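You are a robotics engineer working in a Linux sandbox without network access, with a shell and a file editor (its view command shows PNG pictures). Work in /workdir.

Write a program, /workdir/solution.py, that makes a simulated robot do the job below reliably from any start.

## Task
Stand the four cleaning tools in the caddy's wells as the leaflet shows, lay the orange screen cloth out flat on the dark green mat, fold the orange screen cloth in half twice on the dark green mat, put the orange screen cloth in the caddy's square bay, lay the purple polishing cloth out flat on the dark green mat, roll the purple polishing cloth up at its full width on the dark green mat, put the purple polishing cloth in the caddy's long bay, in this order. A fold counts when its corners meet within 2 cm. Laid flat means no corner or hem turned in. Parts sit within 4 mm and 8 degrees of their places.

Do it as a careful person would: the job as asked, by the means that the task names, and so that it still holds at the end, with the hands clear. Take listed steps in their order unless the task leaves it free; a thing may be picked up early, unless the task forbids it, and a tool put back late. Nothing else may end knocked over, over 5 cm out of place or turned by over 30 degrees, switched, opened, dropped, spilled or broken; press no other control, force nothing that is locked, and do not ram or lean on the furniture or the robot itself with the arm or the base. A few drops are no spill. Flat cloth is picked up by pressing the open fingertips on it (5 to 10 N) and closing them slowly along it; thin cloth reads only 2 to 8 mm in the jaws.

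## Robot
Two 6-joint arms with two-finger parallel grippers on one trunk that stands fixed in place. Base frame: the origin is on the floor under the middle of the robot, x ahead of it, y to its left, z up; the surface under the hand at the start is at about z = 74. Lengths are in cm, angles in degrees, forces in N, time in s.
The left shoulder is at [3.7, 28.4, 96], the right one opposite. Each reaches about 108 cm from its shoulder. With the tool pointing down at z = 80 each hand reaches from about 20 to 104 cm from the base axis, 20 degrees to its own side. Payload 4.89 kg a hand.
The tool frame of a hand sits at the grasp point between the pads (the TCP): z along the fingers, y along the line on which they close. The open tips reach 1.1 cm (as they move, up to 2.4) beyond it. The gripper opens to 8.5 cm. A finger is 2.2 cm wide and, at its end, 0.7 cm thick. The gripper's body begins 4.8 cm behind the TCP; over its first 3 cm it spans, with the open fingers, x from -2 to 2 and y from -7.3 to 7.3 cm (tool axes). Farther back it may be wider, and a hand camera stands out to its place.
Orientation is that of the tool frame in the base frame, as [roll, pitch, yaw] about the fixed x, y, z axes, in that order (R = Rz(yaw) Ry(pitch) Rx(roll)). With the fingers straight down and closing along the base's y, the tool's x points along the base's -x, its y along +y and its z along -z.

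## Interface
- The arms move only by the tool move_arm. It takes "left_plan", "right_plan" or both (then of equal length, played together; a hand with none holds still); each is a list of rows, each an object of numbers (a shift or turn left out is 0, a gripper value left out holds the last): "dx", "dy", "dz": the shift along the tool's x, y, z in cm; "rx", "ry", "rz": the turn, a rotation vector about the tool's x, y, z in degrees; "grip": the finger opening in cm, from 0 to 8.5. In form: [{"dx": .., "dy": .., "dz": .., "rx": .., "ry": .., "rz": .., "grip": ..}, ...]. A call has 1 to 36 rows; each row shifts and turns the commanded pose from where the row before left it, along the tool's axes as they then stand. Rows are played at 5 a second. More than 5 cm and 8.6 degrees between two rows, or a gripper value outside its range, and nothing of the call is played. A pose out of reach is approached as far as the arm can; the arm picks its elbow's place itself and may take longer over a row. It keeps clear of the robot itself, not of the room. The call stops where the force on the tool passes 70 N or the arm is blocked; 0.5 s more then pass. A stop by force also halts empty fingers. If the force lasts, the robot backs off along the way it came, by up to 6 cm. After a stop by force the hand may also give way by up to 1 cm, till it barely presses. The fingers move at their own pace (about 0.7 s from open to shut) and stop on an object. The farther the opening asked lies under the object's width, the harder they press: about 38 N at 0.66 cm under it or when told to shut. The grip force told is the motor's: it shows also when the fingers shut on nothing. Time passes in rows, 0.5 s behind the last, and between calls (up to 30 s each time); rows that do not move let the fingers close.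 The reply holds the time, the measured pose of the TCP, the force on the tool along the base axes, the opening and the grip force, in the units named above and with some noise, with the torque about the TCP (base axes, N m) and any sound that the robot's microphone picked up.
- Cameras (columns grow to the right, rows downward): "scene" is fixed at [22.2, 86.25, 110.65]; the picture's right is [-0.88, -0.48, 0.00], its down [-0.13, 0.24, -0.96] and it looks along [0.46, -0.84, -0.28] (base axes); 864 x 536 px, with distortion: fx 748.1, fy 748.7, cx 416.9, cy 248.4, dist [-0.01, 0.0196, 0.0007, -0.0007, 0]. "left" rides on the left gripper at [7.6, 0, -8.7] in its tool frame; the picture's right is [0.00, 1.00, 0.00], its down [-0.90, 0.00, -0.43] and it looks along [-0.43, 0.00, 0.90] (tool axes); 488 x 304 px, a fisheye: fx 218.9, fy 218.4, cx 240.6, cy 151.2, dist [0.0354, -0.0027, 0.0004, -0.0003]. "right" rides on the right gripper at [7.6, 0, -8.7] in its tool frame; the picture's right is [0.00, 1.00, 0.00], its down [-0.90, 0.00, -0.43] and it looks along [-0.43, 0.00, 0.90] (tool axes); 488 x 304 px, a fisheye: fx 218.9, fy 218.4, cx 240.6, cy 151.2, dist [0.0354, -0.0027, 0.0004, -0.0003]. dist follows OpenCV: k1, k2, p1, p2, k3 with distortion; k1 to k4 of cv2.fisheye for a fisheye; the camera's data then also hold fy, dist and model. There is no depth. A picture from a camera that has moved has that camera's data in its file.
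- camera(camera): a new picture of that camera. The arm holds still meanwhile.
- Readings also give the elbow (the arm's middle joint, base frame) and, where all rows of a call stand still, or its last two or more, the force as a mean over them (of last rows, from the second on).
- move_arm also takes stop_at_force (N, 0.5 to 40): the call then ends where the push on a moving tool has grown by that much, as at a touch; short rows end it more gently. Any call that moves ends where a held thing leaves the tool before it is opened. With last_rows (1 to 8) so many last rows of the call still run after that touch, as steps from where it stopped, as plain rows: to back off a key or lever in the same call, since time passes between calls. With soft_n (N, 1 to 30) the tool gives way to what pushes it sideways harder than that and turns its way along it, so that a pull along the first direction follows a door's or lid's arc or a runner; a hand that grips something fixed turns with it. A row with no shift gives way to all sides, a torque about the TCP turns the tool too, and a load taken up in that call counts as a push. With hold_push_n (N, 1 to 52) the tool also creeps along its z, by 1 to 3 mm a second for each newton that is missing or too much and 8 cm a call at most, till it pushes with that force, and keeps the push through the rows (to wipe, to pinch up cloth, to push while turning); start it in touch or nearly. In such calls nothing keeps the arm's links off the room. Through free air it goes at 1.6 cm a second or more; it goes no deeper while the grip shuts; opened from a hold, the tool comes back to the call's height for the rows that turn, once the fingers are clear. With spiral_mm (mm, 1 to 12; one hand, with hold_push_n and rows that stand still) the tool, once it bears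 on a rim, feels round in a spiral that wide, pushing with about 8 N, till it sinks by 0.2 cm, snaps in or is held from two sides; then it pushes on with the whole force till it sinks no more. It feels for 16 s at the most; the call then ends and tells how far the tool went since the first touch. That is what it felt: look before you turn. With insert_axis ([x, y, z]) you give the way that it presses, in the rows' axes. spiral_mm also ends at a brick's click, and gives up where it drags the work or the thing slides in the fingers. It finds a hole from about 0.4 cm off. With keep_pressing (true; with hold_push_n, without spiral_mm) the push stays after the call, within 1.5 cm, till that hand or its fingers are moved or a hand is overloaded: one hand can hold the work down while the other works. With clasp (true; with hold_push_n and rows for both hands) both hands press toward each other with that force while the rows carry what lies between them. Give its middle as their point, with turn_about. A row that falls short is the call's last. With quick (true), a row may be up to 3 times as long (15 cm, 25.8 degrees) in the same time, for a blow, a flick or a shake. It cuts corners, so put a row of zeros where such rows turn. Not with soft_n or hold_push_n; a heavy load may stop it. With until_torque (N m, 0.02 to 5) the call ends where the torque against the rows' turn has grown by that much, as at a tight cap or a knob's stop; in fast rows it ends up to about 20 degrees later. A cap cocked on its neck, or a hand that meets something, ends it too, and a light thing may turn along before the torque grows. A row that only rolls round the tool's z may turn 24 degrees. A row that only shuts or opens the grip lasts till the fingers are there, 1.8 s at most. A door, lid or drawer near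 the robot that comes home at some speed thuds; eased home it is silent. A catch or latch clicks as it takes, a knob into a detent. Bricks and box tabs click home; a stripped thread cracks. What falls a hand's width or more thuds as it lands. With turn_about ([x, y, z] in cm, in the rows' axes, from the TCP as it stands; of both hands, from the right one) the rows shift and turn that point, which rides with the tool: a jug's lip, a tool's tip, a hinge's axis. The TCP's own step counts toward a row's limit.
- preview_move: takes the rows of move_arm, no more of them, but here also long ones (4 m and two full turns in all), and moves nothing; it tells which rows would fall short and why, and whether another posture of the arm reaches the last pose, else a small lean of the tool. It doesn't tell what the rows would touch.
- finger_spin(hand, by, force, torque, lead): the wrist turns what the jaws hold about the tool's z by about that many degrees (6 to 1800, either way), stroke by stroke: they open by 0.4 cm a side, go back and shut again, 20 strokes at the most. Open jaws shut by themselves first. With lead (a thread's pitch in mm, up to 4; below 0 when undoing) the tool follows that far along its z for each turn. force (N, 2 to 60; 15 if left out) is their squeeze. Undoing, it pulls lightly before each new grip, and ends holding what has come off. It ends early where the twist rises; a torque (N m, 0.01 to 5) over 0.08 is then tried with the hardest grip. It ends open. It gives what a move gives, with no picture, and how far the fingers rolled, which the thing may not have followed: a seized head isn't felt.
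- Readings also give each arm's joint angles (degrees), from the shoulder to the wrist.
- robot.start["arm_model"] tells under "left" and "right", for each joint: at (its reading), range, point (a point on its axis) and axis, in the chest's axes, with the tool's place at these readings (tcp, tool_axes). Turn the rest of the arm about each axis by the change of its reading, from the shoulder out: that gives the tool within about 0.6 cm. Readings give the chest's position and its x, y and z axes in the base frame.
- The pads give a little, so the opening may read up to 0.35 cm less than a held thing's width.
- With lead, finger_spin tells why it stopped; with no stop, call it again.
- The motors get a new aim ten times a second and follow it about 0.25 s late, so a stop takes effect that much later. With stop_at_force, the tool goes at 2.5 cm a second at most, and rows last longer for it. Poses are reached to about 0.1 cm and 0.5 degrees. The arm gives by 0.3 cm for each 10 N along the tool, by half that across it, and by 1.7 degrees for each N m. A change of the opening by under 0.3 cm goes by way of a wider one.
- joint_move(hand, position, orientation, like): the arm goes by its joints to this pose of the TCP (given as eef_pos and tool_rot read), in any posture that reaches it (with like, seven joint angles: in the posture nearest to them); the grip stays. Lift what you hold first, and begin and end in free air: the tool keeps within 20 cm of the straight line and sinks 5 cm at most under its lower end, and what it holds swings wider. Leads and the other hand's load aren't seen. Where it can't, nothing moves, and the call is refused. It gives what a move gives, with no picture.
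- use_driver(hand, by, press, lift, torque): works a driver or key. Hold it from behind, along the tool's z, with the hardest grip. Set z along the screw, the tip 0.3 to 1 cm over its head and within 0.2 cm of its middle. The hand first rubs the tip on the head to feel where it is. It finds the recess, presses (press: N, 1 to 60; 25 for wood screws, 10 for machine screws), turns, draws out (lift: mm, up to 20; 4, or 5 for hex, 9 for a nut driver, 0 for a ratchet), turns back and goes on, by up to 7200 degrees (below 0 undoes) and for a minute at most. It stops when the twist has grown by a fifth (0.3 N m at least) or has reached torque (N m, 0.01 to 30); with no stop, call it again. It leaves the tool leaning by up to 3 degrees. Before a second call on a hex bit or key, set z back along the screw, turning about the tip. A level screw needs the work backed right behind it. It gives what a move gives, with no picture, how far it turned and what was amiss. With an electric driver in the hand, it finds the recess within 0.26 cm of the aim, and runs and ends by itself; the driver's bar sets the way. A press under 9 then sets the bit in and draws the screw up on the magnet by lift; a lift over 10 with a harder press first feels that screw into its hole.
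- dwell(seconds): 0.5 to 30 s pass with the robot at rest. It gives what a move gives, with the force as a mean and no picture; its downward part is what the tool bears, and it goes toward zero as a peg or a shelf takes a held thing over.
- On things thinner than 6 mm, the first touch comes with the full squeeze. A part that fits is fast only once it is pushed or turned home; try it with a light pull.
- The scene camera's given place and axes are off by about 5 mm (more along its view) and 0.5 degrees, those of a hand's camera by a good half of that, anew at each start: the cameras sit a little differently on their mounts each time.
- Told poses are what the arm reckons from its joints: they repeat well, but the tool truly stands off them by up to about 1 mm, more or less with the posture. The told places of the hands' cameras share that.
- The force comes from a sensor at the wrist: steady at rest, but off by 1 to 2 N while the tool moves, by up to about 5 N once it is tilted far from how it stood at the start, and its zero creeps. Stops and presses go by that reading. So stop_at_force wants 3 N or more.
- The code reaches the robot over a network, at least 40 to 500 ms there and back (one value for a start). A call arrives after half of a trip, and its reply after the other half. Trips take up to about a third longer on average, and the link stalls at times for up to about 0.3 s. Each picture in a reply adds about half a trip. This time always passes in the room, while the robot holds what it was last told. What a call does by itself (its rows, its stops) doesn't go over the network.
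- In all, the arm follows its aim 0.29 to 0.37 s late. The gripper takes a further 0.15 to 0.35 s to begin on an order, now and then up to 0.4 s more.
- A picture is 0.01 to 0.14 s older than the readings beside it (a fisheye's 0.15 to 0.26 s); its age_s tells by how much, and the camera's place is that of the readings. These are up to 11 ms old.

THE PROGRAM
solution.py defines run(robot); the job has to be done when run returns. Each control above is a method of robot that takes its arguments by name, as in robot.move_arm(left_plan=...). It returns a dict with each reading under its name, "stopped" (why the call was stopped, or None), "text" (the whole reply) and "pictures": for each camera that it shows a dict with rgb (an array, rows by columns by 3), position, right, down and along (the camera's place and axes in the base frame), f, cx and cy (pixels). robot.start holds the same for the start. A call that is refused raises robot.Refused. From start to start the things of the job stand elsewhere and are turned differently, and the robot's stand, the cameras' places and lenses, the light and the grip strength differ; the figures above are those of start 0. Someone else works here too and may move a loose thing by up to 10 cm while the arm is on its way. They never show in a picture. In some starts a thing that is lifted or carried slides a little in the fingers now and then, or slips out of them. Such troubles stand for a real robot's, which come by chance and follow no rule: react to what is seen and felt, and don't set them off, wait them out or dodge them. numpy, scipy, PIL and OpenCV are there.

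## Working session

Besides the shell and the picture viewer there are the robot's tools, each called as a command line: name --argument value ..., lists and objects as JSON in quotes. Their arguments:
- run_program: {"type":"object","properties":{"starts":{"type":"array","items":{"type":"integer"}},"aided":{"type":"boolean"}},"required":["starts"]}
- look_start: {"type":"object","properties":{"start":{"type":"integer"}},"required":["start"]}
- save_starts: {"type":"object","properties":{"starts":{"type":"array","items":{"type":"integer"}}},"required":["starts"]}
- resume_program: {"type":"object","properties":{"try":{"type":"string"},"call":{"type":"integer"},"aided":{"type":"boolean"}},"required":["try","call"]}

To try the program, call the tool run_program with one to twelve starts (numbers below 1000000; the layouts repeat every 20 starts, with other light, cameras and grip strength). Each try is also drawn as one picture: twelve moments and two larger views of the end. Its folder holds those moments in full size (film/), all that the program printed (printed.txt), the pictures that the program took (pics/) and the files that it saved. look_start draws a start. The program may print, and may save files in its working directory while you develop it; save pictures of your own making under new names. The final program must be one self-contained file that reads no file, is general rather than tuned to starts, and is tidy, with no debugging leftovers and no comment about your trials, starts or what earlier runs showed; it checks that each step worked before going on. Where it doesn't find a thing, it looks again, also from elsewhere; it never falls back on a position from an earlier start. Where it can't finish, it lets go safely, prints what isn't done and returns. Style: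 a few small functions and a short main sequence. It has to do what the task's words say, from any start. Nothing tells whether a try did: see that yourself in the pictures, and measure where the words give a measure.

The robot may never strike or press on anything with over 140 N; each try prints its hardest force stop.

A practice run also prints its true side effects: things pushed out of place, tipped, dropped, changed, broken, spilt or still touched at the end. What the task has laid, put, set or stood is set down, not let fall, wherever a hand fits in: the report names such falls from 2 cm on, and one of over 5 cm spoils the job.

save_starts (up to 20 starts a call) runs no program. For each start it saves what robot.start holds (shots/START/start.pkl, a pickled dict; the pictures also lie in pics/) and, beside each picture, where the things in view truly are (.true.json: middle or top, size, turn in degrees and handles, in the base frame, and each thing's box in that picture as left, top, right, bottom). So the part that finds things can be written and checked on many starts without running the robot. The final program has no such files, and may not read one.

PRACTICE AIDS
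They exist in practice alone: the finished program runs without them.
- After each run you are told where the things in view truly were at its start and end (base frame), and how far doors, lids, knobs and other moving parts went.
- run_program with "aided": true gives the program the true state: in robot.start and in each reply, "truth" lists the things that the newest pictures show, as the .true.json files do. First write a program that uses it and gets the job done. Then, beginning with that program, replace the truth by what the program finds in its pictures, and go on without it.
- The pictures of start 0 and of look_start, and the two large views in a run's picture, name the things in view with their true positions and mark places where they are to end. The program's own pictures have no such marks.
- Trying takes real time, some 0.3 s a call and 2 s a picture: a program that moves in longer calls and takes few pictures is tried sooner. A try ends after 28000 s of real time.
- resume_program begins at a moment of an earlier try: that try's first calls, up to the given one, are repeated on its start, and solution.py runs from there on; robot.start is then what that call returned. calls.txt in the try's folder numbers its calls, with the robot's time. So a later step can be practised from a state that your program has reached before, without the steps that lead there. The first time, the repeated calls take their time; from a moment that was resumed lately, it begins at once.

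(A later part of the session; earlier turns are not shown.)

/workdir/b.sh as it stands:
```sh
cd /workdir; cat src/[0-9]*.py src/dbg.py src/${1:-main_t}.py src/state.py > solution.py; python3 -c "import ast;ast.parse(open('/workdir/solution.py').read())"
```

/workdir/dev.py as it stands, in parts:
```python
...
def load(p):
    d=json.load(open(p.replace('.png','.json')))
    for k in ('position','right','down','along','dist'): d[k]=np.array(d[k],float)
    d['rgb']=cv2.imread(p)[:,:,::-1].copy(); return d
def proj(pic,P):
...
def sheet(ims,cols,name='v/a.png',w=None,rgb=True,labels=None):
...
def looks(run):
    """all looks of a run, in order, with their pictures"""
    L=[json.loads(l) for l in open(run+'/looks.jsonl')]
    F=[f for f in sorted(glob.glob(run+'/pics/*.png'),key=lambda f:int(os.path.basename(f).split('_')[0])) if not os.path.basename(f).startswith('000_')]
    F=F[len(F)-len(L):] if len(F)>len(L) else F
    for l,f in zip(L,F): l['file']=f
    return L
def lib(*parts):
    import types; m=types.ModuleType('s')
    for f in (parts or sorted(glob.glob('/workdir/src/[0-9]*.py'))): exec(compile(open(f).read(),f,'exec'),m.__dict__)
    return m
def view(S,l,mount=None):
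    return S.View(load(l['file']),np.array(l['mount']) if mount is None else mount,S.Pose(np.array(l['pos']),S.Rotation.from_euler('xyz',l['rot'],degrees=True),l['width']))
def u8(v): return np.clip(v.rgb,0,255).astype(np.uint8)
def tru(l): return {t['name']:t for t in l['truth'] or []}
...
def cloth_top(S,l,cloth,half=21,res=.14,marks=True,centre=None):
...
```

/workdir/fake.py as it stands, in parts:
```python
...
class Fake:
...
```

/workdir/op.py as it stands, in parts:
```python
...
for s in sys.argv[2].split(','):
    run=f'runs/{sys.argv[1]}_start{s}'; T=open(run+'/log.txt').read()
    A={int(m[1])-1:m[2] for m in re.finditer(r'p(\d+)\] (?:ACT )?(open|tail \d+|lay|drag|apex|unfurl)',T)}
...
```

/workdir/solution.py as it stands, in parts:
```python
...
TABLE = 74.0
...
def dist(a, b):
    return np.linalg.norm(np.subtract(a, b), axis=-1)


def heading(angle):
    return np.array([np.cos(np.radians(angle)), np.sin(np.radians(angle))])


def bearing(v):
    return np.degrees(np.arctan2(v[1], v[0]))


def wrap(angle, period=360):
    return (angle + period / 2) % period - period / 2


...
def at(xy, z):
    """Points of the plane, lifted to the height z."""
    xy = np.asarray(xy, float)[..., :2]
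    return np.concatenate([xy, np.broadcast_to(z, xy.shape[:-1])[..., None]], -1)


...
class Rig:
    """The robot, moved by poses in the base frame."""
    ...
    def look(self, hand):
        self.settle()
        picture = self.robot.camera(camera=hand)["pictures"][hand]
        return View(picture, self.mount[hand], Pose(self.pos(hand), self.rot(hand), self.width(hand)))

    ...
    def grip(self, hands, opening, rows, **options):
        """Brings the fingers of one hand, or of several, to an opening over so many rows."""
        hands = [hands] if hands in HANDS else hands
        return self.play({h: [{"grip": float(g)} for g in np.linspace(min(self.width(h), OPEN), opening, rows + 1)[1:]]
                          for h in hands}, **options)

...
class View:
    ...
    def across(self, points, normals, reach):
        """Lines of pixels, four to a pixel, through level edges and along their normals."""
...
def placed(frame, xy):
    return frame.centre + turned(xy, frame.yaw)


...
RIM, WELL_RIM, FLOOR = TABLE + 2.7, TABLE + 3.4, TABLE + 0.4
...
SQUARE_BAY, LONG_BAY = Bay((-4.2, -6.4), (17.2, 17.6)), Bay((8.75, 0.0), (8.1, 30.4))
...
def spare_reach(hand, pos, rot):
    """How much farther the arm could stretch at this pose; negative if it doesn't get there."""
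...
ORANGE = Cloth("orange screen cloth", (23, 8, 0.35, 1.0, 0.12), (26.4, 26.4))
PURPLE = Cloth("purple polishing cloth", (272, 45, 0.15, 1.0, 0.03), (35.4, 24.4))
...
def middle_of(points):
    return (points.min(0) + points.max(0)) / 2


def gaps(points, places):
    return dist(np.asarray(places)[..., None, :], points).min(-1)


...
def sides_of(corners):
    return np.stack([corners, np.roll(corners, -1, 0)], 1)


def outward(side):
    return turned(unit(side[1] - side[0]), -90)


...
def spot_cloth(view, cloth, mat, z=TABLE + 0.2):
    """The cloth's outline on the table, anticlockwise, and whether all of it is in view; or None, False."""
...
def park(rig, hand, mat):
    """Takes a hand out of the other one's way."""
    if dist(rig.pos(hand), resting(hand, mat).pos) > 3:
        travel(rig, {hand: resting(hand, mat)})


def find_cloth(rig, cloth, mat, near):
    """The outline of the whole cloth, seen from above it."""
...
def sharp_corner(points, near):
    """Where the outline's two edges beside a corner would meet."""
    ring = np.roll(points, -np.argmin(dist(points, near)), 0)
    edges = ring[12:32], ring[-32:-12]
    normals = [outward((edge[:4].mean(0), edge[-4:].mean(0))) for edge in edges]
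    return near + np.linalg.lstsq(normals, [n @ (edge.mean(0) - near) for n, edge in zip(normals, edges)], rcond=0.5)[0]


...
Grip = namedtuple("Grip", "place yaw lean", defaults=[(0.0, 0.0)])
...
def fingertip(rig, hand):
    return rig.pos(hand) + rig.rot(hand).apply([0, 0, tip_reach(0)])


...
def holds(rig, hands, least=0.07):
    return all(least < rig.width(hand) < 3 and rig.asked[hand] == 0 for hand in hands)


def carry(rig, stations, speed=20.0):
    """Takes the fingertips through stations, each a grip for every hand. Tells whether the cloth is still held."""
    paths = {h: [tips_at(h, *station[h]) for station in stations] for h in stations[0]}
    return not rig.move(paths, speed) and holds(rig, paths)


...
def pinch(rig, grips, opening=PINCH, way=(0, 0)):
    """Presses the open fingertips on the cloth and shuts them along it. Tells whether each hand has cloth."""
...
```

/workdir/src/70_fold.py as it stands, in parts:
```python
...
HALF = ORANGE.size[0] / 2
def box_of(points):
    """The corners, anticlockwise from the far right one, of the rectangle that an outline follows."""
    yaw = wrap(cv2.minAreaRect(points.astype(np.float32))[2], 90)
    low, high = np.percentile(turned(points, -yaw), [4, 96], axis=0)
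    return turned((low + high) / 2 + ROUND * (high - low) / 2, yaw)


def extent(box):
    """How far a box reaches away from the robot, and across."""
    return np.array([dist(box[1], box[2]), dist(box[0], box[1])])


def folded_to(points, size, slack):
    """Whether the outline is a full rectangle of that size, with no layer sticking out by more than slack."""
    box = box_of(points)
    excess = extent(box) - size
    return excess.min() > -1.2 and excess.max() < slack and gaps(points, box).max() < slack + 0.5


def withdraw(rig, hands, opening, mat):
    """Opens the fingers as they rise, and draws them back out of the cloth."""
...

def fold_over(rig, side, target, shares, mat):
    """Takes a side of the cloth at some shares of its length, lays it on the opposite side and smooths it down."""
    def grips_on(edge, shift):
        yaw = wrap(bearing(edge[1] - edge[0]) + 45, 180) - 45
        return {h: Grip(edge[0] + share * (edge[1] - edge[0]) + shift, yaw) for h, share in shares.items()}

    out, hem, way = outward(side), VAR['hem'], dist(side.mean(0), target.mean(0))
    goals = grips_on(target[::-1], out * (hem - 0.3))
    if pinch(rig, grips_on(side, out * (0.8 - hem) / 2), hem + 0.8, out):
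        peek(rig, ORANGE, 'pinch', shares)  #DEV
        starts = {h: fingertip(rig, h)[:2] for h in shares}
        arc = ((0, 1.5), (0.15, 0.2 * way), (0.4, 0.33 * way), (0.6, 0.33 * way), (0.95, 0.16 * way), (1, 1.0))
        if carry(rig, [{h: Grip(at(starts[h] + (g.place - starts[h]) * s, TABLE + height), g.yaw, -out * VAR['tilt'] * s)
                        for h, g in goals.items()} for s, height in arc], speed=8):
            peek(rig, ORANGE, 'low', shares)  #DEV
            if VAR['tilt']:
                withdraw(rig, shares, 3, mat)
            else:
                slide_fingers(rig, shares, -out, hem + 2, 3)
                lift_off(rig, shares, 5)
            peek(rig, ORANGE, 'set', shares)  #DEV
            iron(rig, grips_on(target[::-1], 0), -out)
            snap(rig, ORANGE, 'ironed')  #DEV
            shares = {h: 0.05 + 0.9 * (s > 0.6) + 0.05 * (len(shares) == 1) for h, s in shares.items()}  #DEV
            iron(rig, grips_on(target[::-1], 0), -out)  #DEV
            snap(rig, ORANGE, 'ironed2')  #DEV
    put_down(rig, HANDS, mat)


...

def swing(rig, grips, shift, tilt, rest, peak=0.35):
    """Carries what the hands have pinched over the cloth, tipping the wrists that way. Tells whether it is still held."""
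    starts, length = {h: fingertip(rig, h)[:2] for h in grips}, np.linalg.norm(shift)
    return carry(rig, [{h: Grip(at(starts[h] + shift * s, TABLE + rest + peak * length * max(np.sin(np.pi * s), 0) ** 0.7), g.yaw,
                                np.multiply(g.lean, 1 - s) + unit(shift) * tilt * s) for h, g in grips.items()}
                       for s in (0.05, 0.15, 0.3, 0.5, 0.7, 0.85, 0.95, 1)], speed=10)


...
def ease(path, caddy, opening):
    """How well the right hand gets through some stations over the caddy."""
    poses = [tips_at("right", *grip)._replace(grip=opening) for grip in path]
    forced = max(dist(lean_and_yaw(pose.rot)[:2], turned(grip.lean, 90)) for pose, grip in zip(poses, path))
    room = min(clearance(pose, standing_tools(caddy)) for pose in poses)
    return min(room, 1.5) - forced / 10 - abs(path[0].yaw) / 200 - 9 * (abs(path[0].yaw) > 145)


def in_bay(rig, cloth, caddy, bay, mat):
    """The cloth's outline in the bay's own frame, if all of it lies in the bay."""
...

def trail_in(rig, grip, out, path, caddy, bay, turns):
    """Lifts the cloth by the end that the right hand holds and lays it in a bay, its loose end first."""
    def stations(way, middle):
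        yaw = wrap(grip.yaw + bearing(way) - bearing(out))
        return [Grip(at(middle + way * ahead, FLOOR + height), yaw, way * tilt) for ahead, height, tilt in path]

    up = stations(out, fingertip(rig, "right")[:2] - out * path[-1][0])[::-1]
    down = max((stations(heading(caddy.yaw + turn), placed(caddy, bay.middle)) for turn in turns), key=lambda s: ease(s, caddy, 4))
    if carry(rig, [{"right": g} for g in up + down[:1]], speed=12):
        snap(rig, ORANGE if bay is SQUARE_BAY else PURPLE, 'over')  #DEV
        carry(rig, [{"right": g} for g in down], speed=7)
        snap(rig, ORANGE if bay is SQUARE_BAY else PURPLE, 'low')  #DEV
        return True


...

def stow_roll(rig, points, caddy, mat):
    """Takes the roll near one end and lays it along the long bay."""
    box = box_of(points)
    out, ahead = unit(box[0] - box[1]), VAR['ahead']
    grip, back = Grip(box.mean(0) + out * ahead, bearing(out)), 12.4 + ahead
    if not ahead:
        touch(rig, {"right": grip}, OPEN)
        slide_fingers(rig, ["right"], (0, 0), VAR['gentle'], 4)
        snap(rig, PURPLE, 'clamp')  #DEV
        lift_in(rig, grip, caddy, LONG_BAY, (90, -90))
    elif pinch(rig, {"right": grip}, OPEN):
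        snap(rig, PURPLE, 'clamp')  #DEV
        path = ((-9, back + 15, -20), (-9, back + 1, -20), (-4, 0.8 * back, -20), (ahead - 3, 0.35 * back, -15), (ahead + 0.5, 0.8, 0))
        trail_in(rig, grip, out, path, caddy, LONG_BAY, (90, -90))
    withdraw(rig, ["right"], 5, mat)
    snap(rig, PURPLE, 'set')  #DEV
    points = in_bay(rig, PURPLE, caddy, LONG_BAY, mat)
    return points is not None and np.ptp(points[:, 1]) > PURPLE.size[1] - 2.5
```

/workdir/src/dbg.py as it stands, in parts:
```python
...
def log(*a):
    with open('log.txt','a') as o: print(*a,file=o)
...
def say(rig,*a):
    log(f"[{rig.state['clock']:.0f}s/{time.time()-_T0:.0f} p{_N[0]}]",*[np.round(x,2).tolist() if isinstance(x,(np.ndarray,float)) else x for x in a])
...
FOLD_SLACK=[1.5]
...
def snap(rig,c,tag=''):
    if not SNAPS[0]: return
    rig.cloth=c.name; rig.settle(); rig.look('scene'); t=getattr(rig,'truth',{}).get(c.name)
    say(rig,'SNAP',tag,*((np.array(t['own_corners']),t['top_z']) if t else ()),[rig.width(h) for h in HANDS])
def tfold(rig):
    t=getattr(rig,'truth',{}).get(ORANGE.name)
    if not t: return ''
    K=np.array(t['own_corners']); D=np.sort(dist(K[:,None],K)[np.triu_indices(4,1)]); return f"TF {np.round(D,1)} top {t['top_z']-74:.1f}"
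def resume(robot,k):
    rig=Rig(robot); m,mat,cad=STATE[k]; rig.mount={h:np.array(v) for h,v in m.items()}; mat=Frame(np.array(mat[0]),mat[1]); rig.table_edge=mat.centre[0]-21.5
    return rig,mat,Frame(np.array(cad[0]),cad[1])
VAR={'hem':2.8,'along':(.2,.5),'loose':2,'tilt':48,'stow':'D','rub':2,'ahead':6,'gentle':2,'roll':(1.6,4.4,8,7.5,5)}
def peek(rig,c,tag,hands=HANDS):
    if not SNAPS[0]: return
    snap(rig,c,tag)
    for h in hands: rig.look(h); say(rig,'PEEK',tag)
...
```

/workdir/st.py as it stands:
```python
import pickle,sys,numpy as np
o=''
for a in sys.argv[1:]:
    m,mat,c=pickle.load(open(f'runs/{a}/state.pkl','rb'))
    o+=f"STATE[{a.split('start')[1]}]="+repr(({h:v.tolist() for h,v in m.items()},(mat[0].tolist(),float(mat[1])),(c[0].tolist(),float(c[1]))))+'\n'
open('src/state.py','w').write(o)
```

```bash
cd /workdir; python3 st.py 013_start0 013_start8 030_start11
python3 - <<'E'
import re
s=open('src/70_fold.py').read()
a=s.index('def fold_over'); b=s.index('def swing')
s=s[:a]+'''def across(place, way, lean=0.0):
    """A grip that closes along a direction, the wrist leaning that way."""
    return Grip(place, wrap(bearing(way) + 135, 180) - 45, way * lean)


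def fold_over(rig, side, target, shares, layers):
    """Sweeps a side of the cloth into the fingers, at some shares of its length, and lays it on the opposite side."""
    def grips_on(edge, shift, lean=0.0):
        return {h: across(edge[0] + share * (edge[1] - edge[0]) + out * shift, out, lean) for h, share in shares.items()}

    out, hem, way = outward(side), VAR['hem'], dist(side.mean(0), target.mean(0))
    if pinch(rig, grips_on(side, (0.8 - hem) / 2, VAR['dig']), hem + 0.8, out) and holds(rig, shares, 0.2 * layers - 0.08):
        peek(rig, ORANGE, 'pinch', shares)  #DEV
        starts = {h: fingertip(rig, h)[:2] for h in shares}
        arc = ((0, 1.5), (0.15, 0.2 * way), (0.4, 0.33 * way), (0.6, 0.33 * way), (0.95, 0.16 * way), (1, 1.0))
        carry(rig, [{h: Grip(at(starts[h] + (g.place - starts[h]) * s, TABLE + height), g.yaw, -out * 48 * s)
                     for h, g in grips_on(target[::-1], hem - VAR['short']).items()} for s, height in arc], speed=8)
        peek(rig, ORANGE, 'low', shares)  #DEV


FOLDS = (((HALF, 2 * HALF), 0, {"left": 0.88, "right": 0.12}), ((HALF, HALF), 3, {"left": 0.38}))


def fold_twice(rig, points, mat, first=0):
    """Folds the flat cloth's far half onto the near, then the right half onto the left. Gives the outline, or None."""
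    for layers, (size, held, shares) in list(enumerate(FOLDS, 1))[first:]:
        sides = sides_of(np.array([sharp_corner(points, corner) for corner in box_of(points)]))
        fold_over(rig, sides[held], sides[held - 2], shares, layers)
        withdraw(rig, shares, 3, mat)
        snap(rig, ORANGE, 'set')  #DEV
        points = find_cloth(rig, ORANGE, mat, middle_of(points))
        say(rig, 'ACT', 'folded', extent(box_of(points)), gaps(points, box_of(points)), tfold(rig))  #DEV
        if not folded_to(points, size, FOLD_SLACK[0]):
            return None
    return points


'''+s[b:]
a=s.index('def trail_in'); b=s.index('def stow_roll')
s=s[:a]+'''def trail_in(rig, grip, opening, way, out, path, caddy, bay, turns):
    """Takes the cloth near one end with the right hand and lays it in a bay, its loose end first."""
    def stations(yaw, ahead, middle):
        return [Grip(at(middle + ahead * along, FLOOR + height), wrap(yaw + bearing(ahead) - bearing(out)), ahead * tilt)
                for along, height, tilt in path]

    def merit(yaw, turn):
        return ease(stations(yaw, heading(caddy.yaw + turn), placed(caddy, bay.middle)), caddy, 4) - max(abs(yaw) - 110, 0) / 20

    yaw, turn = max(((wrap(grip.yaw + flip), turn) for flip in (0, 180) for turn in turns), key=lambda option: merit(*option))
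    if pinch(rig, {"right": grip._replace(yaw=yaw)}, opening, way):
        peek(rig, ORANGE if bay is SQUARE_BAY else PURPLE, 'clamp', ["right"])  #DEV
        ahead, start = heading(caddy.yaw + turn), fingertip(rig, "right")[:2]
        down = stations(yaw, ahead, placed(caddy, bay.middle))
        up = [Grip(at(start - out * back, FLOOR + height), yaw) for back, height in ((0, 2), (path[0][1] / 5, path[0][1]))]
        if carry(rig, [{"right": g} for g in up], speed=12):
            snap(rig, ORANGE if bay is SQUARE_BAY else PURPLE, 'up')  #DEV
            carry(rig, [{"right": g} for g in down[:1]], speed=12)
            carry(rig, [{"right": g} for g in down[:-3]], speed=7)
            snap(rig, ORANGE if bay is SQUARE_BAY else PURPLE, 'over')  #DEV
            carry(rig, [{"right": g} for g in down[-3:]], speed=7)
            peek(rig, ORANGE if bay is SQUARE_BAY else PURPLE, 'low', ["right"])  #DEV
            return ahead


def stow_packet(rig, points, caddy, mat):
    """Takes the folded cloth by its last crease, draws it over the rim and lays it in the square bay."""
    crease = sides_of(box_of(points))[3]
    out, hem = outward(crease), VAR['spine']
    back = 13.8 - hem
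    path = ((-11, back + 15, 0), (-11, back + 0.8, 0), (-6, back - 1.2, 0), (back - 11.2, 5.5, 5), (back - 8.2, 2.5, 10), (back - 6.9, 0.9, 10))
    ahead = trail_in(rig, across(crease.mean(0) + out * (0.8 - hem) / 2, out, VAR['dig2']), hem + 0.8, out, out, path, caddy, SQUARE_BAY, (0, 180))
    withdraw(rig, ["right"], 4, mat)
    snap(rig, ORANGE, 'set')  #DEV
    points = in_bay(rig, ORANGE, caddy, SQUARE_BAY, mat)
    return points is not None and folded_to(points, (HALF, HALF), 2.0)


'''+s[b:]
open('src/70_fold.py','w').write(s)
s=open('src/dbg.py').read()
s=re.sub(r"VAR=\{.*","VAR={'hem':3.6,'dig':2.5,'short':0.3,'spine':3.6,'dig2':4,'rub':4,'ahead':9.5,'roll':(1.6,4.4,8,7.5,5)}",s)
open('src/dbg.py','w').write(s)
E
cat > src/main_r.py <<'E'
def main(robot):
    rig,mat,caddy=resume(robot,11); FOLD_SLACK[0]=9; rig.cloth=ORANGE.name
    P=spot_cloth(rig.look('left'),ORANGE,mat)[0]
    P=fold_twice(rig,P,mat,1)
    park(rig,'left',mat)
    say(rig,'STOWED',stow_packet(rig,P,caddy,mat),tfold(rig))
E
sh b.sh main_r
cat > t3.py <<'E'
from dev import *
from fake import Fake
S=lib('solution.py'); S.log=lambda *a:print(*a); S.snap=S.peek=lambda *a:0
L=looks('runs/030_start11'); it=iter([56,65]+[65]*50)
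S.Rig.look=lambda self,h: None if h=='scene' else view(S,L[next(it)])
S.holds=lambda *a:True
r=Fake(); S.main(r); print(min(S.spare_reach(h,p,q) for h,p,q,g in r.trace),r.t)
E
python3 t3.py
```

```text
[9s/0 p0] pinched [0.24] [-0.66]
[23s/0 p0] ACT folded [13.85, 13.97] [0.36, 0.53, 0.44, 0.42] 
[36s/0 p0] pinched [0.24] [-0.61]
[56s/0 p0] ACT bay [40.2, 44.47] 
[56s/0 p0] STOWED False 
3.1128114012481944 56.3
```

resume_program --try "030_start11" --call 226 --aided true

```text
start 11: the program ran to its end; ended at 495 s after 44 calls; force stops 0; side effects: none; picture: runs/032_start11/film.png
truly, at the start (base frame, cm): cleaning caddy middle [78.9, -41.0, 75.7], turned -127.0 degrees; swab tube middle [76.4, -4.2, 78.2], turned -86.0 degrees; screen cleaner bottle middle [85.9, -13.7, 80.2], turned -130.0 degrees; keyboard brush middle [69.8, -14.8, 80.0], turned -68.0 degrees; air blower middle [85.3, 8.1, 80.3], turned 76.0 degrees; orange screen cloth middle [68.4, 44.4, 76.4], its own corners [[70.6, 43.8, 74.1], [66.9, 36.2, 74.1], [64.7, 37.5, 74.8], [61.9, 53.6, 74.2]], 19% lying open; dark green mat top [74.8, 7.0, 74.0], turned -90.0 degrees; caddy's square bay top [76.3, -33.9, 74.4], turned -127.0 degrees; purple polishing cloth middle [91.3, 37.1, 76.0], its own corners [[88.4, 34.1, 74.1], [92.3, 27.8, 74.9], [99.1, 33.6, 74.1], [89.4, 36.1, 78.0]], 22% lying open; caddy's long bay top [73.6, -48.1, 74.4], turned -127.0 degrees
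truly, at the end (base frame, cm): cleaning caddy middle [78.8, -40.9, 75.7], turned -126.0 degrees; swab tube middle [87.0, -39.1, 78.6], turned -85.0 degrees; screen cleaner bottle middle [94.7, -40.1, 80.6], turned -131.0 degrees; keyboard brush middle [81.9, -45.8, 80.4], turned -68.0 degrees; air blower middle [89.5, -46.3, 80.7], turned 26.0 degrees; orange screen cloth middle [77.0, -32.1, 75.0], its own corners [[75.2, -23.2, 74.5], [76.8, -23.6, 76.1], [77.1, -23.5, 76.8], [76.0, -25.4, 77.7]], 27% lying open; dark green mat top [74.8, 7.0, 74.0], turned -90.0 degrees; caddy's square bay top [76.2, -33.7, 74.4], turned -126.0 degrees; purple polishing cloth middle [91.3, 37.1, 76.0], its own corners [[88.4, 34.1, 74.1], [92.3, 27.8, 74.9], [99.1, 33.6, 74.1], [89.4, 36.1, 78.0]], 22% lying open; caddy's long bay top [73.6, -48.0, 74.4], turned -126.0 degrees; leaflet middle [112.2, -15.0, 87.3], turned -90.0 degrees
```

```bash
cd /workdir; cut -c1-200 runs/032_start11/log.txt
cat > al.py <<'E'
import sys,re
from dev import *
S=lib()
# al.py runs(comma, e.g. 032_start11) w cols tagregex : scene crops, hand crops and top views in order
ims=[];lab=[];pat=re.compile(sys.argv[4]); H=int(os.environ.get('H',70)); G=int(os.environ.get('G',110))
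for r in sys.argv[1].split(','):
  run=glob.glob(f'runs/{r}' if 'start' in r else f'runs/{r}_*')[0]; A={}
  for m in re.finditer(r'p(\d+)\] (PEEK|ACT|SNAP) (\S+)',open(run+'/log.txt').read()): A[int(m[1])-1]=(m[2],m[3])
  for l in looks(run):
    k,tag=A.get(l['n'],('-','-'))
    if not (pat.fullmatch(tag) or pat.fullmatch(k[0]+tag)) or k=='-': continue
    c=S.ORANGE if l['cloth']==S.ORANGE.name else S.PURPLE
    if k=='PEEK': im=u8(view(S,l))[180-G:180+G,240-G:240+G]
    elif k=='SNAP':
        p=load(l['file']); t=tru(l).get(c.name)
        if not t: continue
        u,v=proj(p,t['centre']).astype(int); u=min(max(u,H),864-H); v=min(max(v,H),536-H); im=np.clip(p['rgb']*1.3,0,255).astype(np.uint8)[v-H:v+H,u-H:u+H]
    else: h=float(os.environ.get('HALF',12)); t=tru(l).get(c.name); im=cloth_top(S,l,c,half=h,res=h/200,marks=False,centre=np.array(t['centre'][:2]) if t else None)
    ims.append(cv2.resize(im,(600,600),interpolation=cv2.INTER_CUBIC)); lab.append(f"{r.replace('_start',':')} {l['n']} {tag}")
sheet(ims,int(sys.argv[3]),w=int(sys.argv[2]),labels=lab)
E
python3 al.py 032 280 5 '.*'
```

```text
[438s/604 p1] pinched [0.33] [0.17]
[439s/608 p2] SNAP pinch [[60.1, 15.9, 74.1], [59.9, 15.5, 74.4], [60.5, -7.6, 77.7], [61.3, -9.7, 74.1]] 77.7 [0.33, 8.48]
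[439s/609 p3] PEEK pinch
[445s/628 p4] SNAP low [[60.1, 15.9, 74.2], [59.9, 15.7, 74.3], [60.2, 15.8, 76.2], [61.4, 11.3, 76.3]] 77.2 [0.26, 8.48]
[445s/628 p5] PEEK low
[450s/636 p6] SNAP set [[60.1, 16.2, 74.1], [60.0, 16.0, 74.3], [59.7, 16.3, 74.8], [60.1, 14.9, 77.1]] 77.1 [3.0, 8.48]
[454s/638 p7] ACT folded [14.05, 14.05] [0.5, 0.93, 0.68, 0.48] TF [0.3 0.7 0.8 2.7 3.  3.3] top 3.1
[468s/659 p7] pinched [0.33] [0.55]
[469s/662 p8] SNAP clamp [[59.6, 15.7, 74.1], [59.6, 15.5, 74.3], [59.1, 15.7, 74.4], [59.3, 14.6, 76.5]] 77.1 [8.51, 0.33]
[469s/663 p9] PEEK clamp
[473s/676 p10] SNAP up [[60.0, 9.5, 87.7], [60.9, 10.5, 87.1], [60.9, 11.6, 86.9], [60.9, 13.5, 89.2]] 101.2 [8.51, 0.33]
[482s/699 p11] SNAP over [[76.2, -22.3, 74.1], [78.2, -21.9, 74.1], [79.0, -21.4, 74.1], [80.4, -20.3, 76.1]] 85.6 [8.51, 0.33]
[486s/713 p12] SNAP low [[75.2, -23.2, 74.6], [76.8, -23.6, 76.1], [77.1, -23.5, 76.8], [76.0, -25.4, 77.7]] 77.9 [8.51, 0.33]
[486s/714 p13] PEEK low
[492s/719 p14] SNAP set [[75.2, -23.2, 74.5], [76.8, -23.6, 76.1], [77.1, -23.5, 76.8], [76.0, -25.4, 77.7]] 77.7 [8.51, 3.99]
[495s/722 p15] ACT bay [9.07, 7.25] TF [0.8 2.3 2.4 2.5 3.  4. ] top 3.7
[495s/722 p15] STOWED True TF [0.8 2.3 2.4 2.5 3.  4. ] top 3.7
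```

View /workdir/v/a.png

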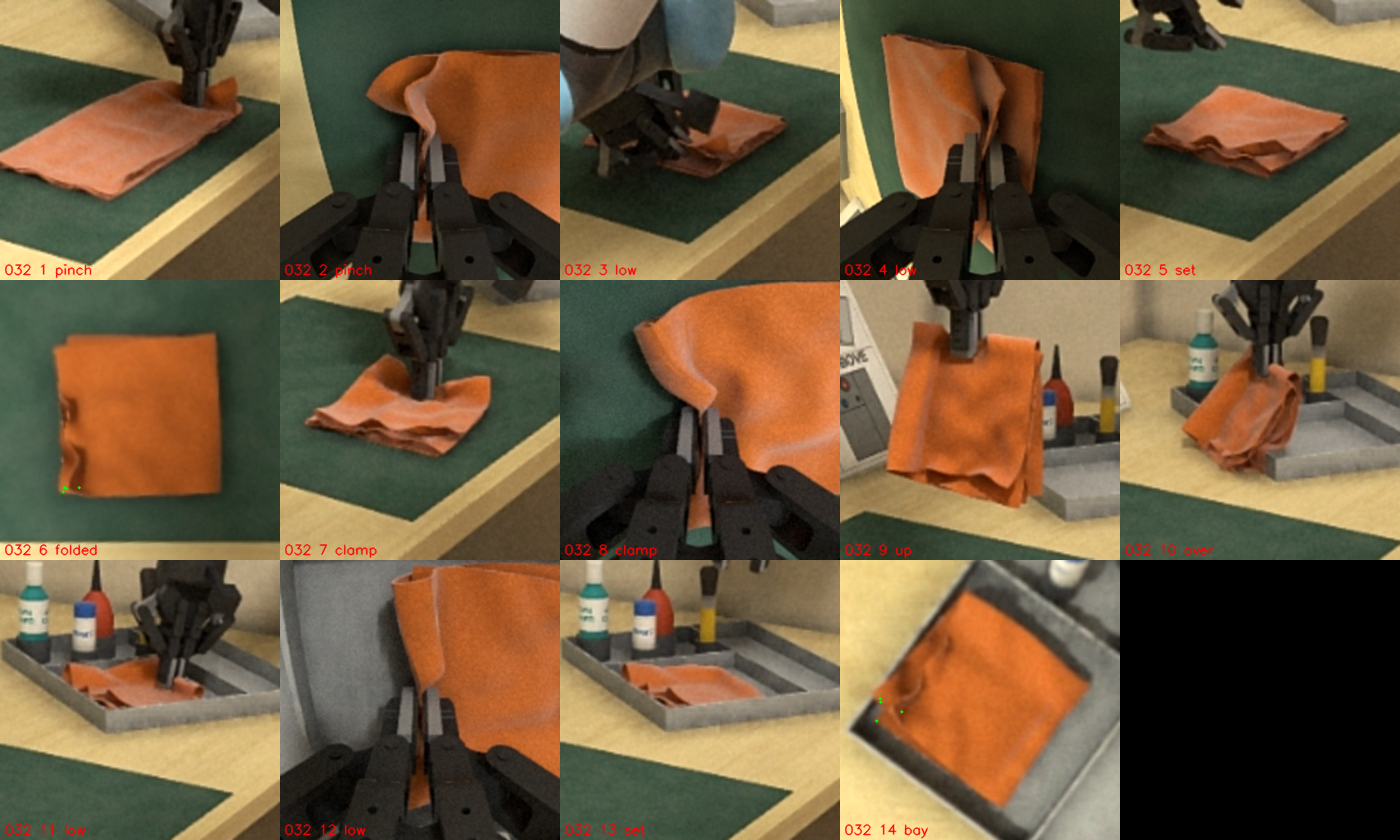

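```bash
cd /workdir; grep -E 'SNAP (pinch|low|set|ironed)' runs/030_start11/log.txt | head -10 | cut -c1-150;  grep -E 'SNAP (pinch|low|set|ironed)' runs/030_start16/log.txt | head -10 | cut -c1-150; H=55 G=100 python3 al.py 030_start11 300 5 'Ppinch|Pset|Sset|Sironed.?'
```

```text
[376s/1014 p45] SNAP pinch [[64.2, 16.2, 74.3], [86.5, 13.8, 76.8], [87.2, -10.1, 74.5], [63.6, -10.1, 74.6]] 76.8 [0.4, 0.23]
[383s/1047 p48] SNAP low [[64.0, 16.1, 74.1], [65.0, 14.2, 76.4], [66.7, -9.9, 75.0], [63.6, -10.2, 74.9]] 76.4 [0.23, 0.23]
[388s/1064 p51] SNAP set [[63.9, 16.1, 74.2], [64.0, 15.4, 74.8], [64.8, -10.0, 75.5], [63.5, -10.2, 74.4]] 75.7 [3.04, 3.04]
[402s/1113 p54] SNAP ironed [[60.9, 16.0, 74.2], [60.8, 15.6, 74.6], [61.0, -10.1, 75.3], [60.4, -10.3, 74.3]] 75.3 [7.99, 7.99]
[416s/1157 p55] SNAP ironed2 [[60.0, 15.9, 74.1], [59.8, 15.6, 74.3], [59.7, -10.1, 75.3], [59.1, -10.1, 74.3]] 75.3 [8.05, 8.09]
[438s/1206 p58] SNAP pinch [[60.0, 15.9, 74.1], [59.9, 15.6, 74.4], [61.2, -7.9, 77.3], [61.2, -9.6, 74.1]] 77.3 [0.43, 8.48]
[444s/1237 p60] SNAP low [[60.0, 15.9, 74.1], [59.9, 15.7, 74.2], [61.3, 15.7, 75.7], [62.9, 11.6, 77.2]] 78.2 [0.4, 8.48]
[449s/1252 p62] SNAP set [[60.0, 16.7, 74.1], [59.9, 16.5, 74.3], [59.8, 16.5, 74.4], [60.3, 14.9, 77.3]] 77.3 [3.0, 8.48]
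[463s/1296 p64] SNAP ironed [[60.0, 19.4, 74.1], [59.9, 19.2, 74.3], [59.7, 19.2, 74.3], [60.1, 18.1, 77.0]] 77.0 [8.05, 8.48]
[476s/1337 p65] SNAP ironed2 [[60.1, 19.7, 74.1], [60.0, 19.5, 74.2], [59.7, 19.6, 74.3], [59.7, 19.3, 75.9]] 75.9 [7.99, 8.48]
[785s/1762 p61] SNAP pinch [[46.3, 13.6, 74.1], [45.0, -13.2, 74.1], [68.7, -12.4, 77.4], [71.4, 10.5, 75.8]] 77.4 [0.24, 0.19]
[794s/1805 p64] SNAP low [[46.3, 13.6, 74.1], [45.0, -13.2, 74.1], [44.2, -10.7, 77.1], [49.3, 12.0, 76.7]] 77.1 [0.24, 0.19]
[805s/1842 p67] SNAP set [[45.9, 13.5, 74.1], [44.4, -13.2, 74.1], [42.0, -12.5, 74.1], [44.4, 13.2, 74.9]] 75.4 [4.64, 4.64]
[822s/1889 p70] SNAP ironed [[45.5, 13.7, 74.1], [43.3, -13.0, 74.1], [40.1, -12.1, 74.1], [43.6, 13.6, 74.2]] 75.2 [8.05, 7.99]
[838s/1930 p71] SNAP ironed2 [[45.1, 13.7, 74.1], [42.8, -12.9, 74.1], [39.4, -11.9, 74.1], [42.9, 13.6, 74.2]] 75.2 [8.05, 8.05]
[865s/1983 p74] SNAP pinch [[45.3, 13.4, 74.1], [43.9, -12.4, 75.1], [40.3, -12.5, 75.3], [43.1, 13.4, 74.3]] 75.7 [0.24, 8.45]
[874s/2025 p76] SNAP low [[45.3, 13.5, 74.1], [47.6, 10.2, 76.6], [43.8, 15.4, 76.7], [43.1, 13.5, 74.1]] 77.5 [0.24, 8.45]
[884s/2068 p78] SNAP set [[45.3, 13.6, 74.1], [46.4, 12.1, 77.1], [43.8, 16.6, 74.2], [43.1, 13.6, 74.1]] 78.5 [4.64, 8.45]
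[900s/2110 p80] SNAP ironed [[45.2, 13.7, 74.1], [45.6, 13.9, 75.2], [43.7, 16.7, 74.2], [43.1, 13.7, 74.1]] 78.5 [8.05, 8.45]
[916s/2153 p81] SNAP ironed2 [[45.4, 13.9, 74.1], [45.7, 14.3, 75.1], [44.0, 17.1, 74.3], [43.3, 14.0, 74.1]] 78.4 [8.05, 8.45]
```

View /workdir/v/a.png

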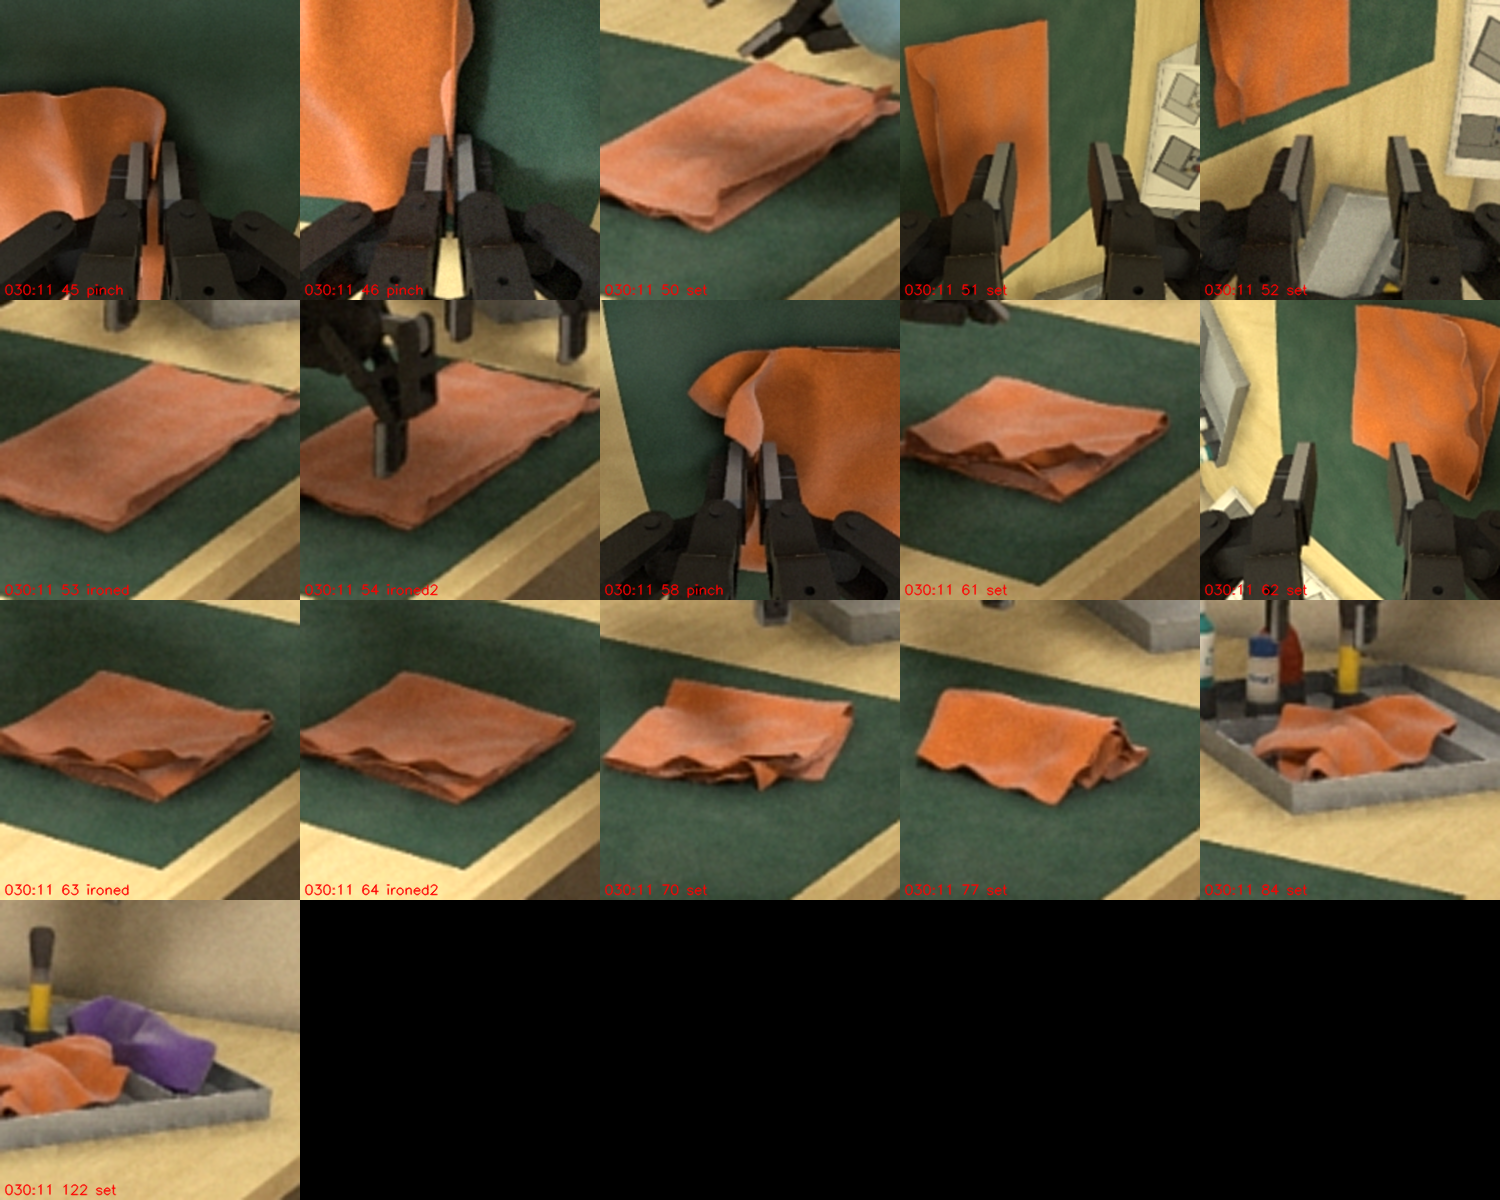

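```bash
cd /workdir; sed -n '/^def halve/,/^def fold_twice/p;/^def double/,/^def fold_twice/p;/^def fold_over/,/^def fold_twice/p;/^def fold(/,/^def fold_twice/p;/^def fold_in/,/^def fold_twice/p' runs/024_start8/solution.py | cut -c1-170; for r in 014 016 018 020 022 024; do echo == $r; grep -E 'SNAP|pinched' runs/${r}_start8/log.txt | cut -c1-140 | head -12; done
```

```text
def double_over(rig, grips, opening, way, mat):
    """Pinches the cloth across its middle, so that it hangs doubled, and trails it down with the crease ahead."""
    def station(place, height, tilt=0):
        return {h: Grip(at(place + g.place - middle, TABLE + height), g.yaw, way * tilt) for h, g in grips.items()}

    middle, end = np.mean([g.place for g in grips.values()], 0), mat.centre + way * HALF / 2
    path = ((HALF + 9, HALF + 0.5, 0), (HALF + 7, HALF - 1.5, 0), (HALF - 2, HALF - 5, 10), (5, 3, 45), (2, 1.4, 50))
    if pinch(rig, grips, opening):
        snap(rig, ORANGE, 'pinch')  #DEV
        carry(rig, [station(middle, HALF + 1)], 10); snap(rig, ORANGE, 'hang')  #DEV
        carry(rig, [station(middle, HALF + 1)] + [station(end - way * back, *rest) for back, *rest in path], speed=10)
        snap(rig, ORANGE, 'down')  #DEV
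    withdraw(rig, list(grips), 2.0)
    snap(rig, ORANGE, 'free')  #DEV


def fold_twice(rig, points, mat):
== 014
[578s/874 p1] pinched [0.21, 0.4]
[580s/879 p2] SNAP pinch1 [[72.6, 21.4, 74.1], [72.7, 2.9, 74.0], [46.9, -1.1, 74.1], [46.9, 25.0, 74.1]] 75.8 [0.21, 0.4]
[587s/901 p3] SNAP down1 [[50.3, 20.3, 74.9], [50.0, 4.0, 75.1], [46.9, -0.8, 74.9], [46.9, 25.0, 74.1]] 77.2 [0.23, 0.27]
[600s/928 p4] SNAP free1 [[47.4, 24.9, 77.1], [48.1, 1.2, 76.7], [46.4, 1.2, 74.1], [47.0, 27.2, 74.1]] 77.1 [4.33, 4.28]
[624s/956 p5] pinched [0.4]
[626s/960 p6] SNAP pinch2 [[49.1, 24.8, 77.5], [48.0, 1.7, 76.6], [46.3, 1.7, 74.1], [49.2, 27.5, 74.1]] 77.5 [0.4, 8.53]
[629s/966 p7] SNAP down2 [[46.8, 25.5, 76.1], [48.0, 1.7, 76.6], [46.3, 1.7, 74.1], [48.4, 27.9, 74.1]] 76.6 [0.0, 8.53]
[637s/981 p8] SNAP free2 [[48.0, 26.7, 75.8], [48.0, 1.7, 76.6], [46.3, 1.7, 74.1], [48.3, 27.9, 74.1]] 76.6 [4.33, 8.53]
[656s/1009 p9] pinched [0.61]
[659s/1020 p10] SNAP lift [[47.0, 17.5, 79.7], [49.7, 10.1, 77.9], [47.2, 11.2, 77.4], [47.8, 12.6, 77.9]] 90.3 [0.57, 8.53]
[672s/1050 p11] SNAP set [[50.2, 12.0, 75.8], [53.5, 8.5, 74.1], [49.3, 9.6, 74.1], [50.0, 10.5, 74.1]] 77.6 [7.03, 8.53]
== 016
[581s/20 p1] pinched [0.23, 0.21]
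[582s/24 p2] SNAP pinch [[71.6, 24.6, 74.1], [71.3, -0.9, 74.1], [48.2, -1.0, 74.5], [48.2, 24.9, 74.1]] 75.5 [0.23, 0.21]
[588s/43 p3] SNAP hang [[76.5, 19.8, 75.5], [77.2, -5.9, 75.3], [76.0, -6.0, 75.7], [76.2, 18.9, 76.0]] 88.6 [0.23, 0.21]
[594s/64 p4] SNAP down [[67.2, 19.7, 75.5], [67.2, -5.8, 74.5], [66.5, -6.4, 74.5], [67.1, 19.6, 75.2]] 76.4 [0.23, 0.21]
[601s/73 p5] SNAP free [[67.2, 19.7, 75.5], [67.2, -5.8, 74.5], [66.5, -6.4, 74.5], [67.1, 19.6, 75.2]] 75.5 [2.04, 1.99]
[627s/123 p6] pinched [0.67]
[628s/130 p7] SNAP pinch [[67.7, 17.6, 75.3], [67.3, -3.8, 74.4], [66.2, -5.2, 74.5], [67.2, 18.0, 75.2]] 78.2 [0.67, 8.48]
[634s/146 p8] SNAP hang [[65.4, -4.8, 77.5], [66.2, -10.1, 77.6], [65.8, -9.7, 75.7], [64.1, -6.6, 76.2]] 89.7 [0.32, 8.48]
[640s/165 p9] SNAP down [[67.5, 2.4, 74.1], [66.1, 1.2, 75.1], [65.4, -0.6, 75.4], [65.7, -0.5, 74.1]] 77.8 [0.32, 8.48]
[646s/174 p10] SNAP free [[67.5, 2.4, 74.1], [66.1, 1.2, 75.1], [65.4, -0.5, 75.5], [65.7, -0.4, 74.1]] 77.0 [1.99, 8.48]
[662s/206 p11] pinched [1.01]
[666s/217 p12] SNAP lift [[67.5, 2.2, 74.1], [64.9, 5.7, 83.5], [64.4, -2.0, 74.6], [65.8, 0.6, 74.1]] 89.8 [0.97, 8.48]
== 018
[584s/31 p1] pinched [0.23, 0.36]
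[585s/36 p2] SNAP pinch [[71.6, 24.6, 74.1], [71.4, -1.0, 74.1], [48.3, -1.0, 74.5], [48.3, 24.8, 74.1]] 75.6 [0.23, 0.36]
[592s/54 p3] SNAP hang [[76.4, 19.5, 75.3], [77.3, -6.1, 75.4], [76.0, -6.1, 75.7], [76.1, 18.9, 75.9]] 88.6 [0.23, 0.21]
[598s/74 p4] SNAP down [[67.4, 19.6, 75.5], [67.2, -5.8, 74.6], [66.5, -6.3, 74.5], [67.1, 19.6, 75.2]] 76.2 [0.23, 0.21]
[604s/84 p5] SNAP free [[67.4, 19.6, 75.5], [67.2, -5.8, 74.5], [66.5, -6.4, 74.5], [67.1, 19.6, 75.2]] 75.5 [2.04, 1.99]
[626s/109 p6] pinched [0.53]
[628s/114 p7] SNAP pinch2 [[66.0, 18.6, 78.1], [67.0, -4.5, 74.4], [66.2, -5.3, 74.5], [65.8, 19.6, 76.3]] 78.1 [0.53, 8.53]
[634s/138 p8] SNAP down2 [[65.2, -7.9, 75.4], [67.0, -4.5, 74.3], [66.3, -5.1, 74.4], [64.6, -5.2, 74.8]] 77.5 [0.32, 8.53]
[641s/148 p9] SNAP free2 [[65.9, -8.3, 74.5], [67.1, -4.4, 74.3], [66.4, -5.0, 74.4], [65.1, -5.1, 74.7]] 77.0 [2.52, 8.53]
[660s/185 p10] pinched [0.67]
[665s/199 p11] SNAP lift [[66.9, -1.1, 77.5], [68.7, 1.1, 79.2], [67.6, 1.1, 78.8], [67.8, -0.2, 80.7]] 94.5 [0.4, 8.53]
[671s/220 p12] SNAP low [[64.9, 0.7, 74.1], [65.6, 4.1, 74.4], [65.2, 3.7, 74.3], [64.3, 3.1, 74.2]] 76.8 [0.4, 8.53]
== 020
[584s/39 p1] pinched [0.36, 0.27]
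[586s/44 p2] SNAP pinch [[71.6, 24.6, 74.1], [71.4, -0.9, 74.1], [48.2, -1.0, 74.5], [48.2, 24.9, 74.1]] 75.5 [0.36, 0.27]
[593s/68 p3] SNAP hang [[76.7, 19.8, 75.4], [76.9, -5.7, 75.2], [75.7, -5.9, 75.6], [76.3, 18.8, 75.9]] 88.6 [0.21, 0.23]
[599s/91 p4] SNAP down [[67.4, 19.6, 75.2], [67.2, -5.8, 74.6], [66.5, -6.3, 74.6], [67.1, 19.8, 75.0]] 76.5 [0.21, 0.23]
[605s/103 p5] SNAP free [[67.4, 19.6, 75.2], [67.1, -5.8, 74.6], [66.4, -6.3, 74.5], [67.0, 19.8, 75.0]] 75.5 [1.99, 2.04]
[627s/139 p6] pinched [0.23]
[628s/146 p7] SNAP pinch2 [[67.2, 17.1, 74.9], [67.2, -5.6, 74.4], [66.4, -6.3, 74.5], [66.4, 17.9, 76.0]] 76.0 [0.23, 8.53]
[634s/167 p8] SNAP down2 [[67.1, 0.0, 76.1], [67.2, -5.7, 74.4], [66.4, -6.3, 74.4], [68.1, 14.3, 74.1]] 77.7 [0.23, 8.53]
[641s/179 p9] SNAP free2 [[66.4, -0.6, 76.3], [67.0, -6.2, 74.4], [66.4, -6.4, 74.3], [68.1, 14.3, 74.1]] 77.4 [2.56, 8.53]
== 022
[584s/77 p1] pinched [0.23, 0.36] [0.13, 0.15]
[585s/88 p2] SNAP pinch [[71.6, 24.6, 74.1], [71.4, -1.0, 74.1], [48.3, -1.0, 74.5], [48.3, 24.8, 74.1]] 75.6 [0.23, 0.36]
[592s/126 p3] SNAP hang [[76.4, 19.6, 75.3], [77.3, -6.0, 75.4], [76.0, -6.1, 75.7], [76.1, 18.9, 75.9]] 88.6 [0.23, 0.21]
[598s/167 p4] SNAP down [[67.5, 19.5, 75.2], [67.2, -5.8, 74.5], [66.4, -6.4, 74.5], [67.1, 19.7, 75.1]] 76.2 [0.23, 0.21]
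[604s/187 p5] SNAP free [[67.5, 19.5, 75.2], [67.2, -5.8, 74.5], [66.4, -6.4, 74.5], [67.1, 19.7, 75.1]] 75.3 [2.04, 1.99]
[626s/248 p6] pinched [0.88] [0.15]
[627s/257 p7] SNAP pinch2 [[65.1, 15.3, 76.7], [67.2, -5.7, 74.4], [66.4, -6.3, 74.5], [65.5, 16.7, 76.3]] 76.7 [0.88, 8.53]
[634s/283 p8] SNAP down2 [[65.1, -5.1, 75.5], [67.2, -5.7, 74.4], [66.5, -6.3, 74.4], [67.0, 8.9, 74.3]] 78.0 [0.92, 8.53]
[640s/296 p9] SNAP free2 [[65.5, -5.6, 74.6], [67.2, -5.7, 74.3], [66.5, -6.3, 74.3], [67.2, 8.6, 74.3]] 77.6 [2.52, 8.53]
== 024
[584s/36 p1] pinched [0.23, 0.36] [0.13, 0.15]
[585s/41 p2] SNAP pinch [[71.6, 24.6, 74.1], [71.4, -1.0, 74.1], [48.3, -1.0, 74.5], [48.3, 24.8, 74.1]] 75.6 [0.23, 0.36]
[590s/55 p3] SNAP hang [[60.5, 24.7, 75.9], [61.3, -0.8, 75.9], [60.1, -0.9, 76.3], [60.2, 24.0, 76.5]] 89.2 [0.23, 0.21]
[598s/84 p4] SNAP down [[67.2, 19.6, 75.5], [67.3, -5.5, 75.5], [65.7, -6.0, 75.2], [67.0, 19.6, 75.2]] 76.5 [0.23, 0.21]
[605s/95 p5] SNAP free [[67.2, 19.6, 75.5], [67.4, -5.5, 75.3], [65.8, -6.1, 75.1], [67.0, 19.6, 75.2]] 75.8 [2.04, 1.99]
[629s/136 p6] pinched [0.4] [0.23]
[630s/145 p7] SNAP pinch [[67.3, 15.9, 75.6], [67.4, -2.6, 74.2], [66.4, -3.3, 74.4], [67.1, 15.8, 75.3]] 78.3 [0.4, 8.53]
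[635s/161 p8] SNAP hang [[68.3, 10.4, 80.3], [66.4, 5.3, 77.5], [65.5, 5.9, 76.9], [66.6, 9.5, 80.0]] 91.4 [0.4, 8.53]
[642s/191 p9] SNAP down [[67.4, 4.4, 74.1], [65.5, 1.2, 75.0], [64.9, 0.7, 75.0], [67.1, 3.9, 74.1]] 78.0 [0.36, 8.53]
[649s/203 p10] SNAP free [[67.4, 4.4, 74.1], [65.5, 1.3, 75.0], [64.8, 0.7, 75.0], [67.1, 3.9, 74.1]] 75.6 [1.95, 8.53]
[669s/234 p11] pinched [0.36] [0.32]
[677s/262 p12] SNAP over [[64.2, -37.0, 91.2], [57.9, -38.3, 92.4], [57.7, -36.8, 92.3], [62.5, -35.7, 92.0]] 108.1 [8.53, 0.32]
```

```bash
cd /workdir; H=100 HALF=16 python3 al.py 022,024 200 7 '.*'
```

```text
(no output)
```

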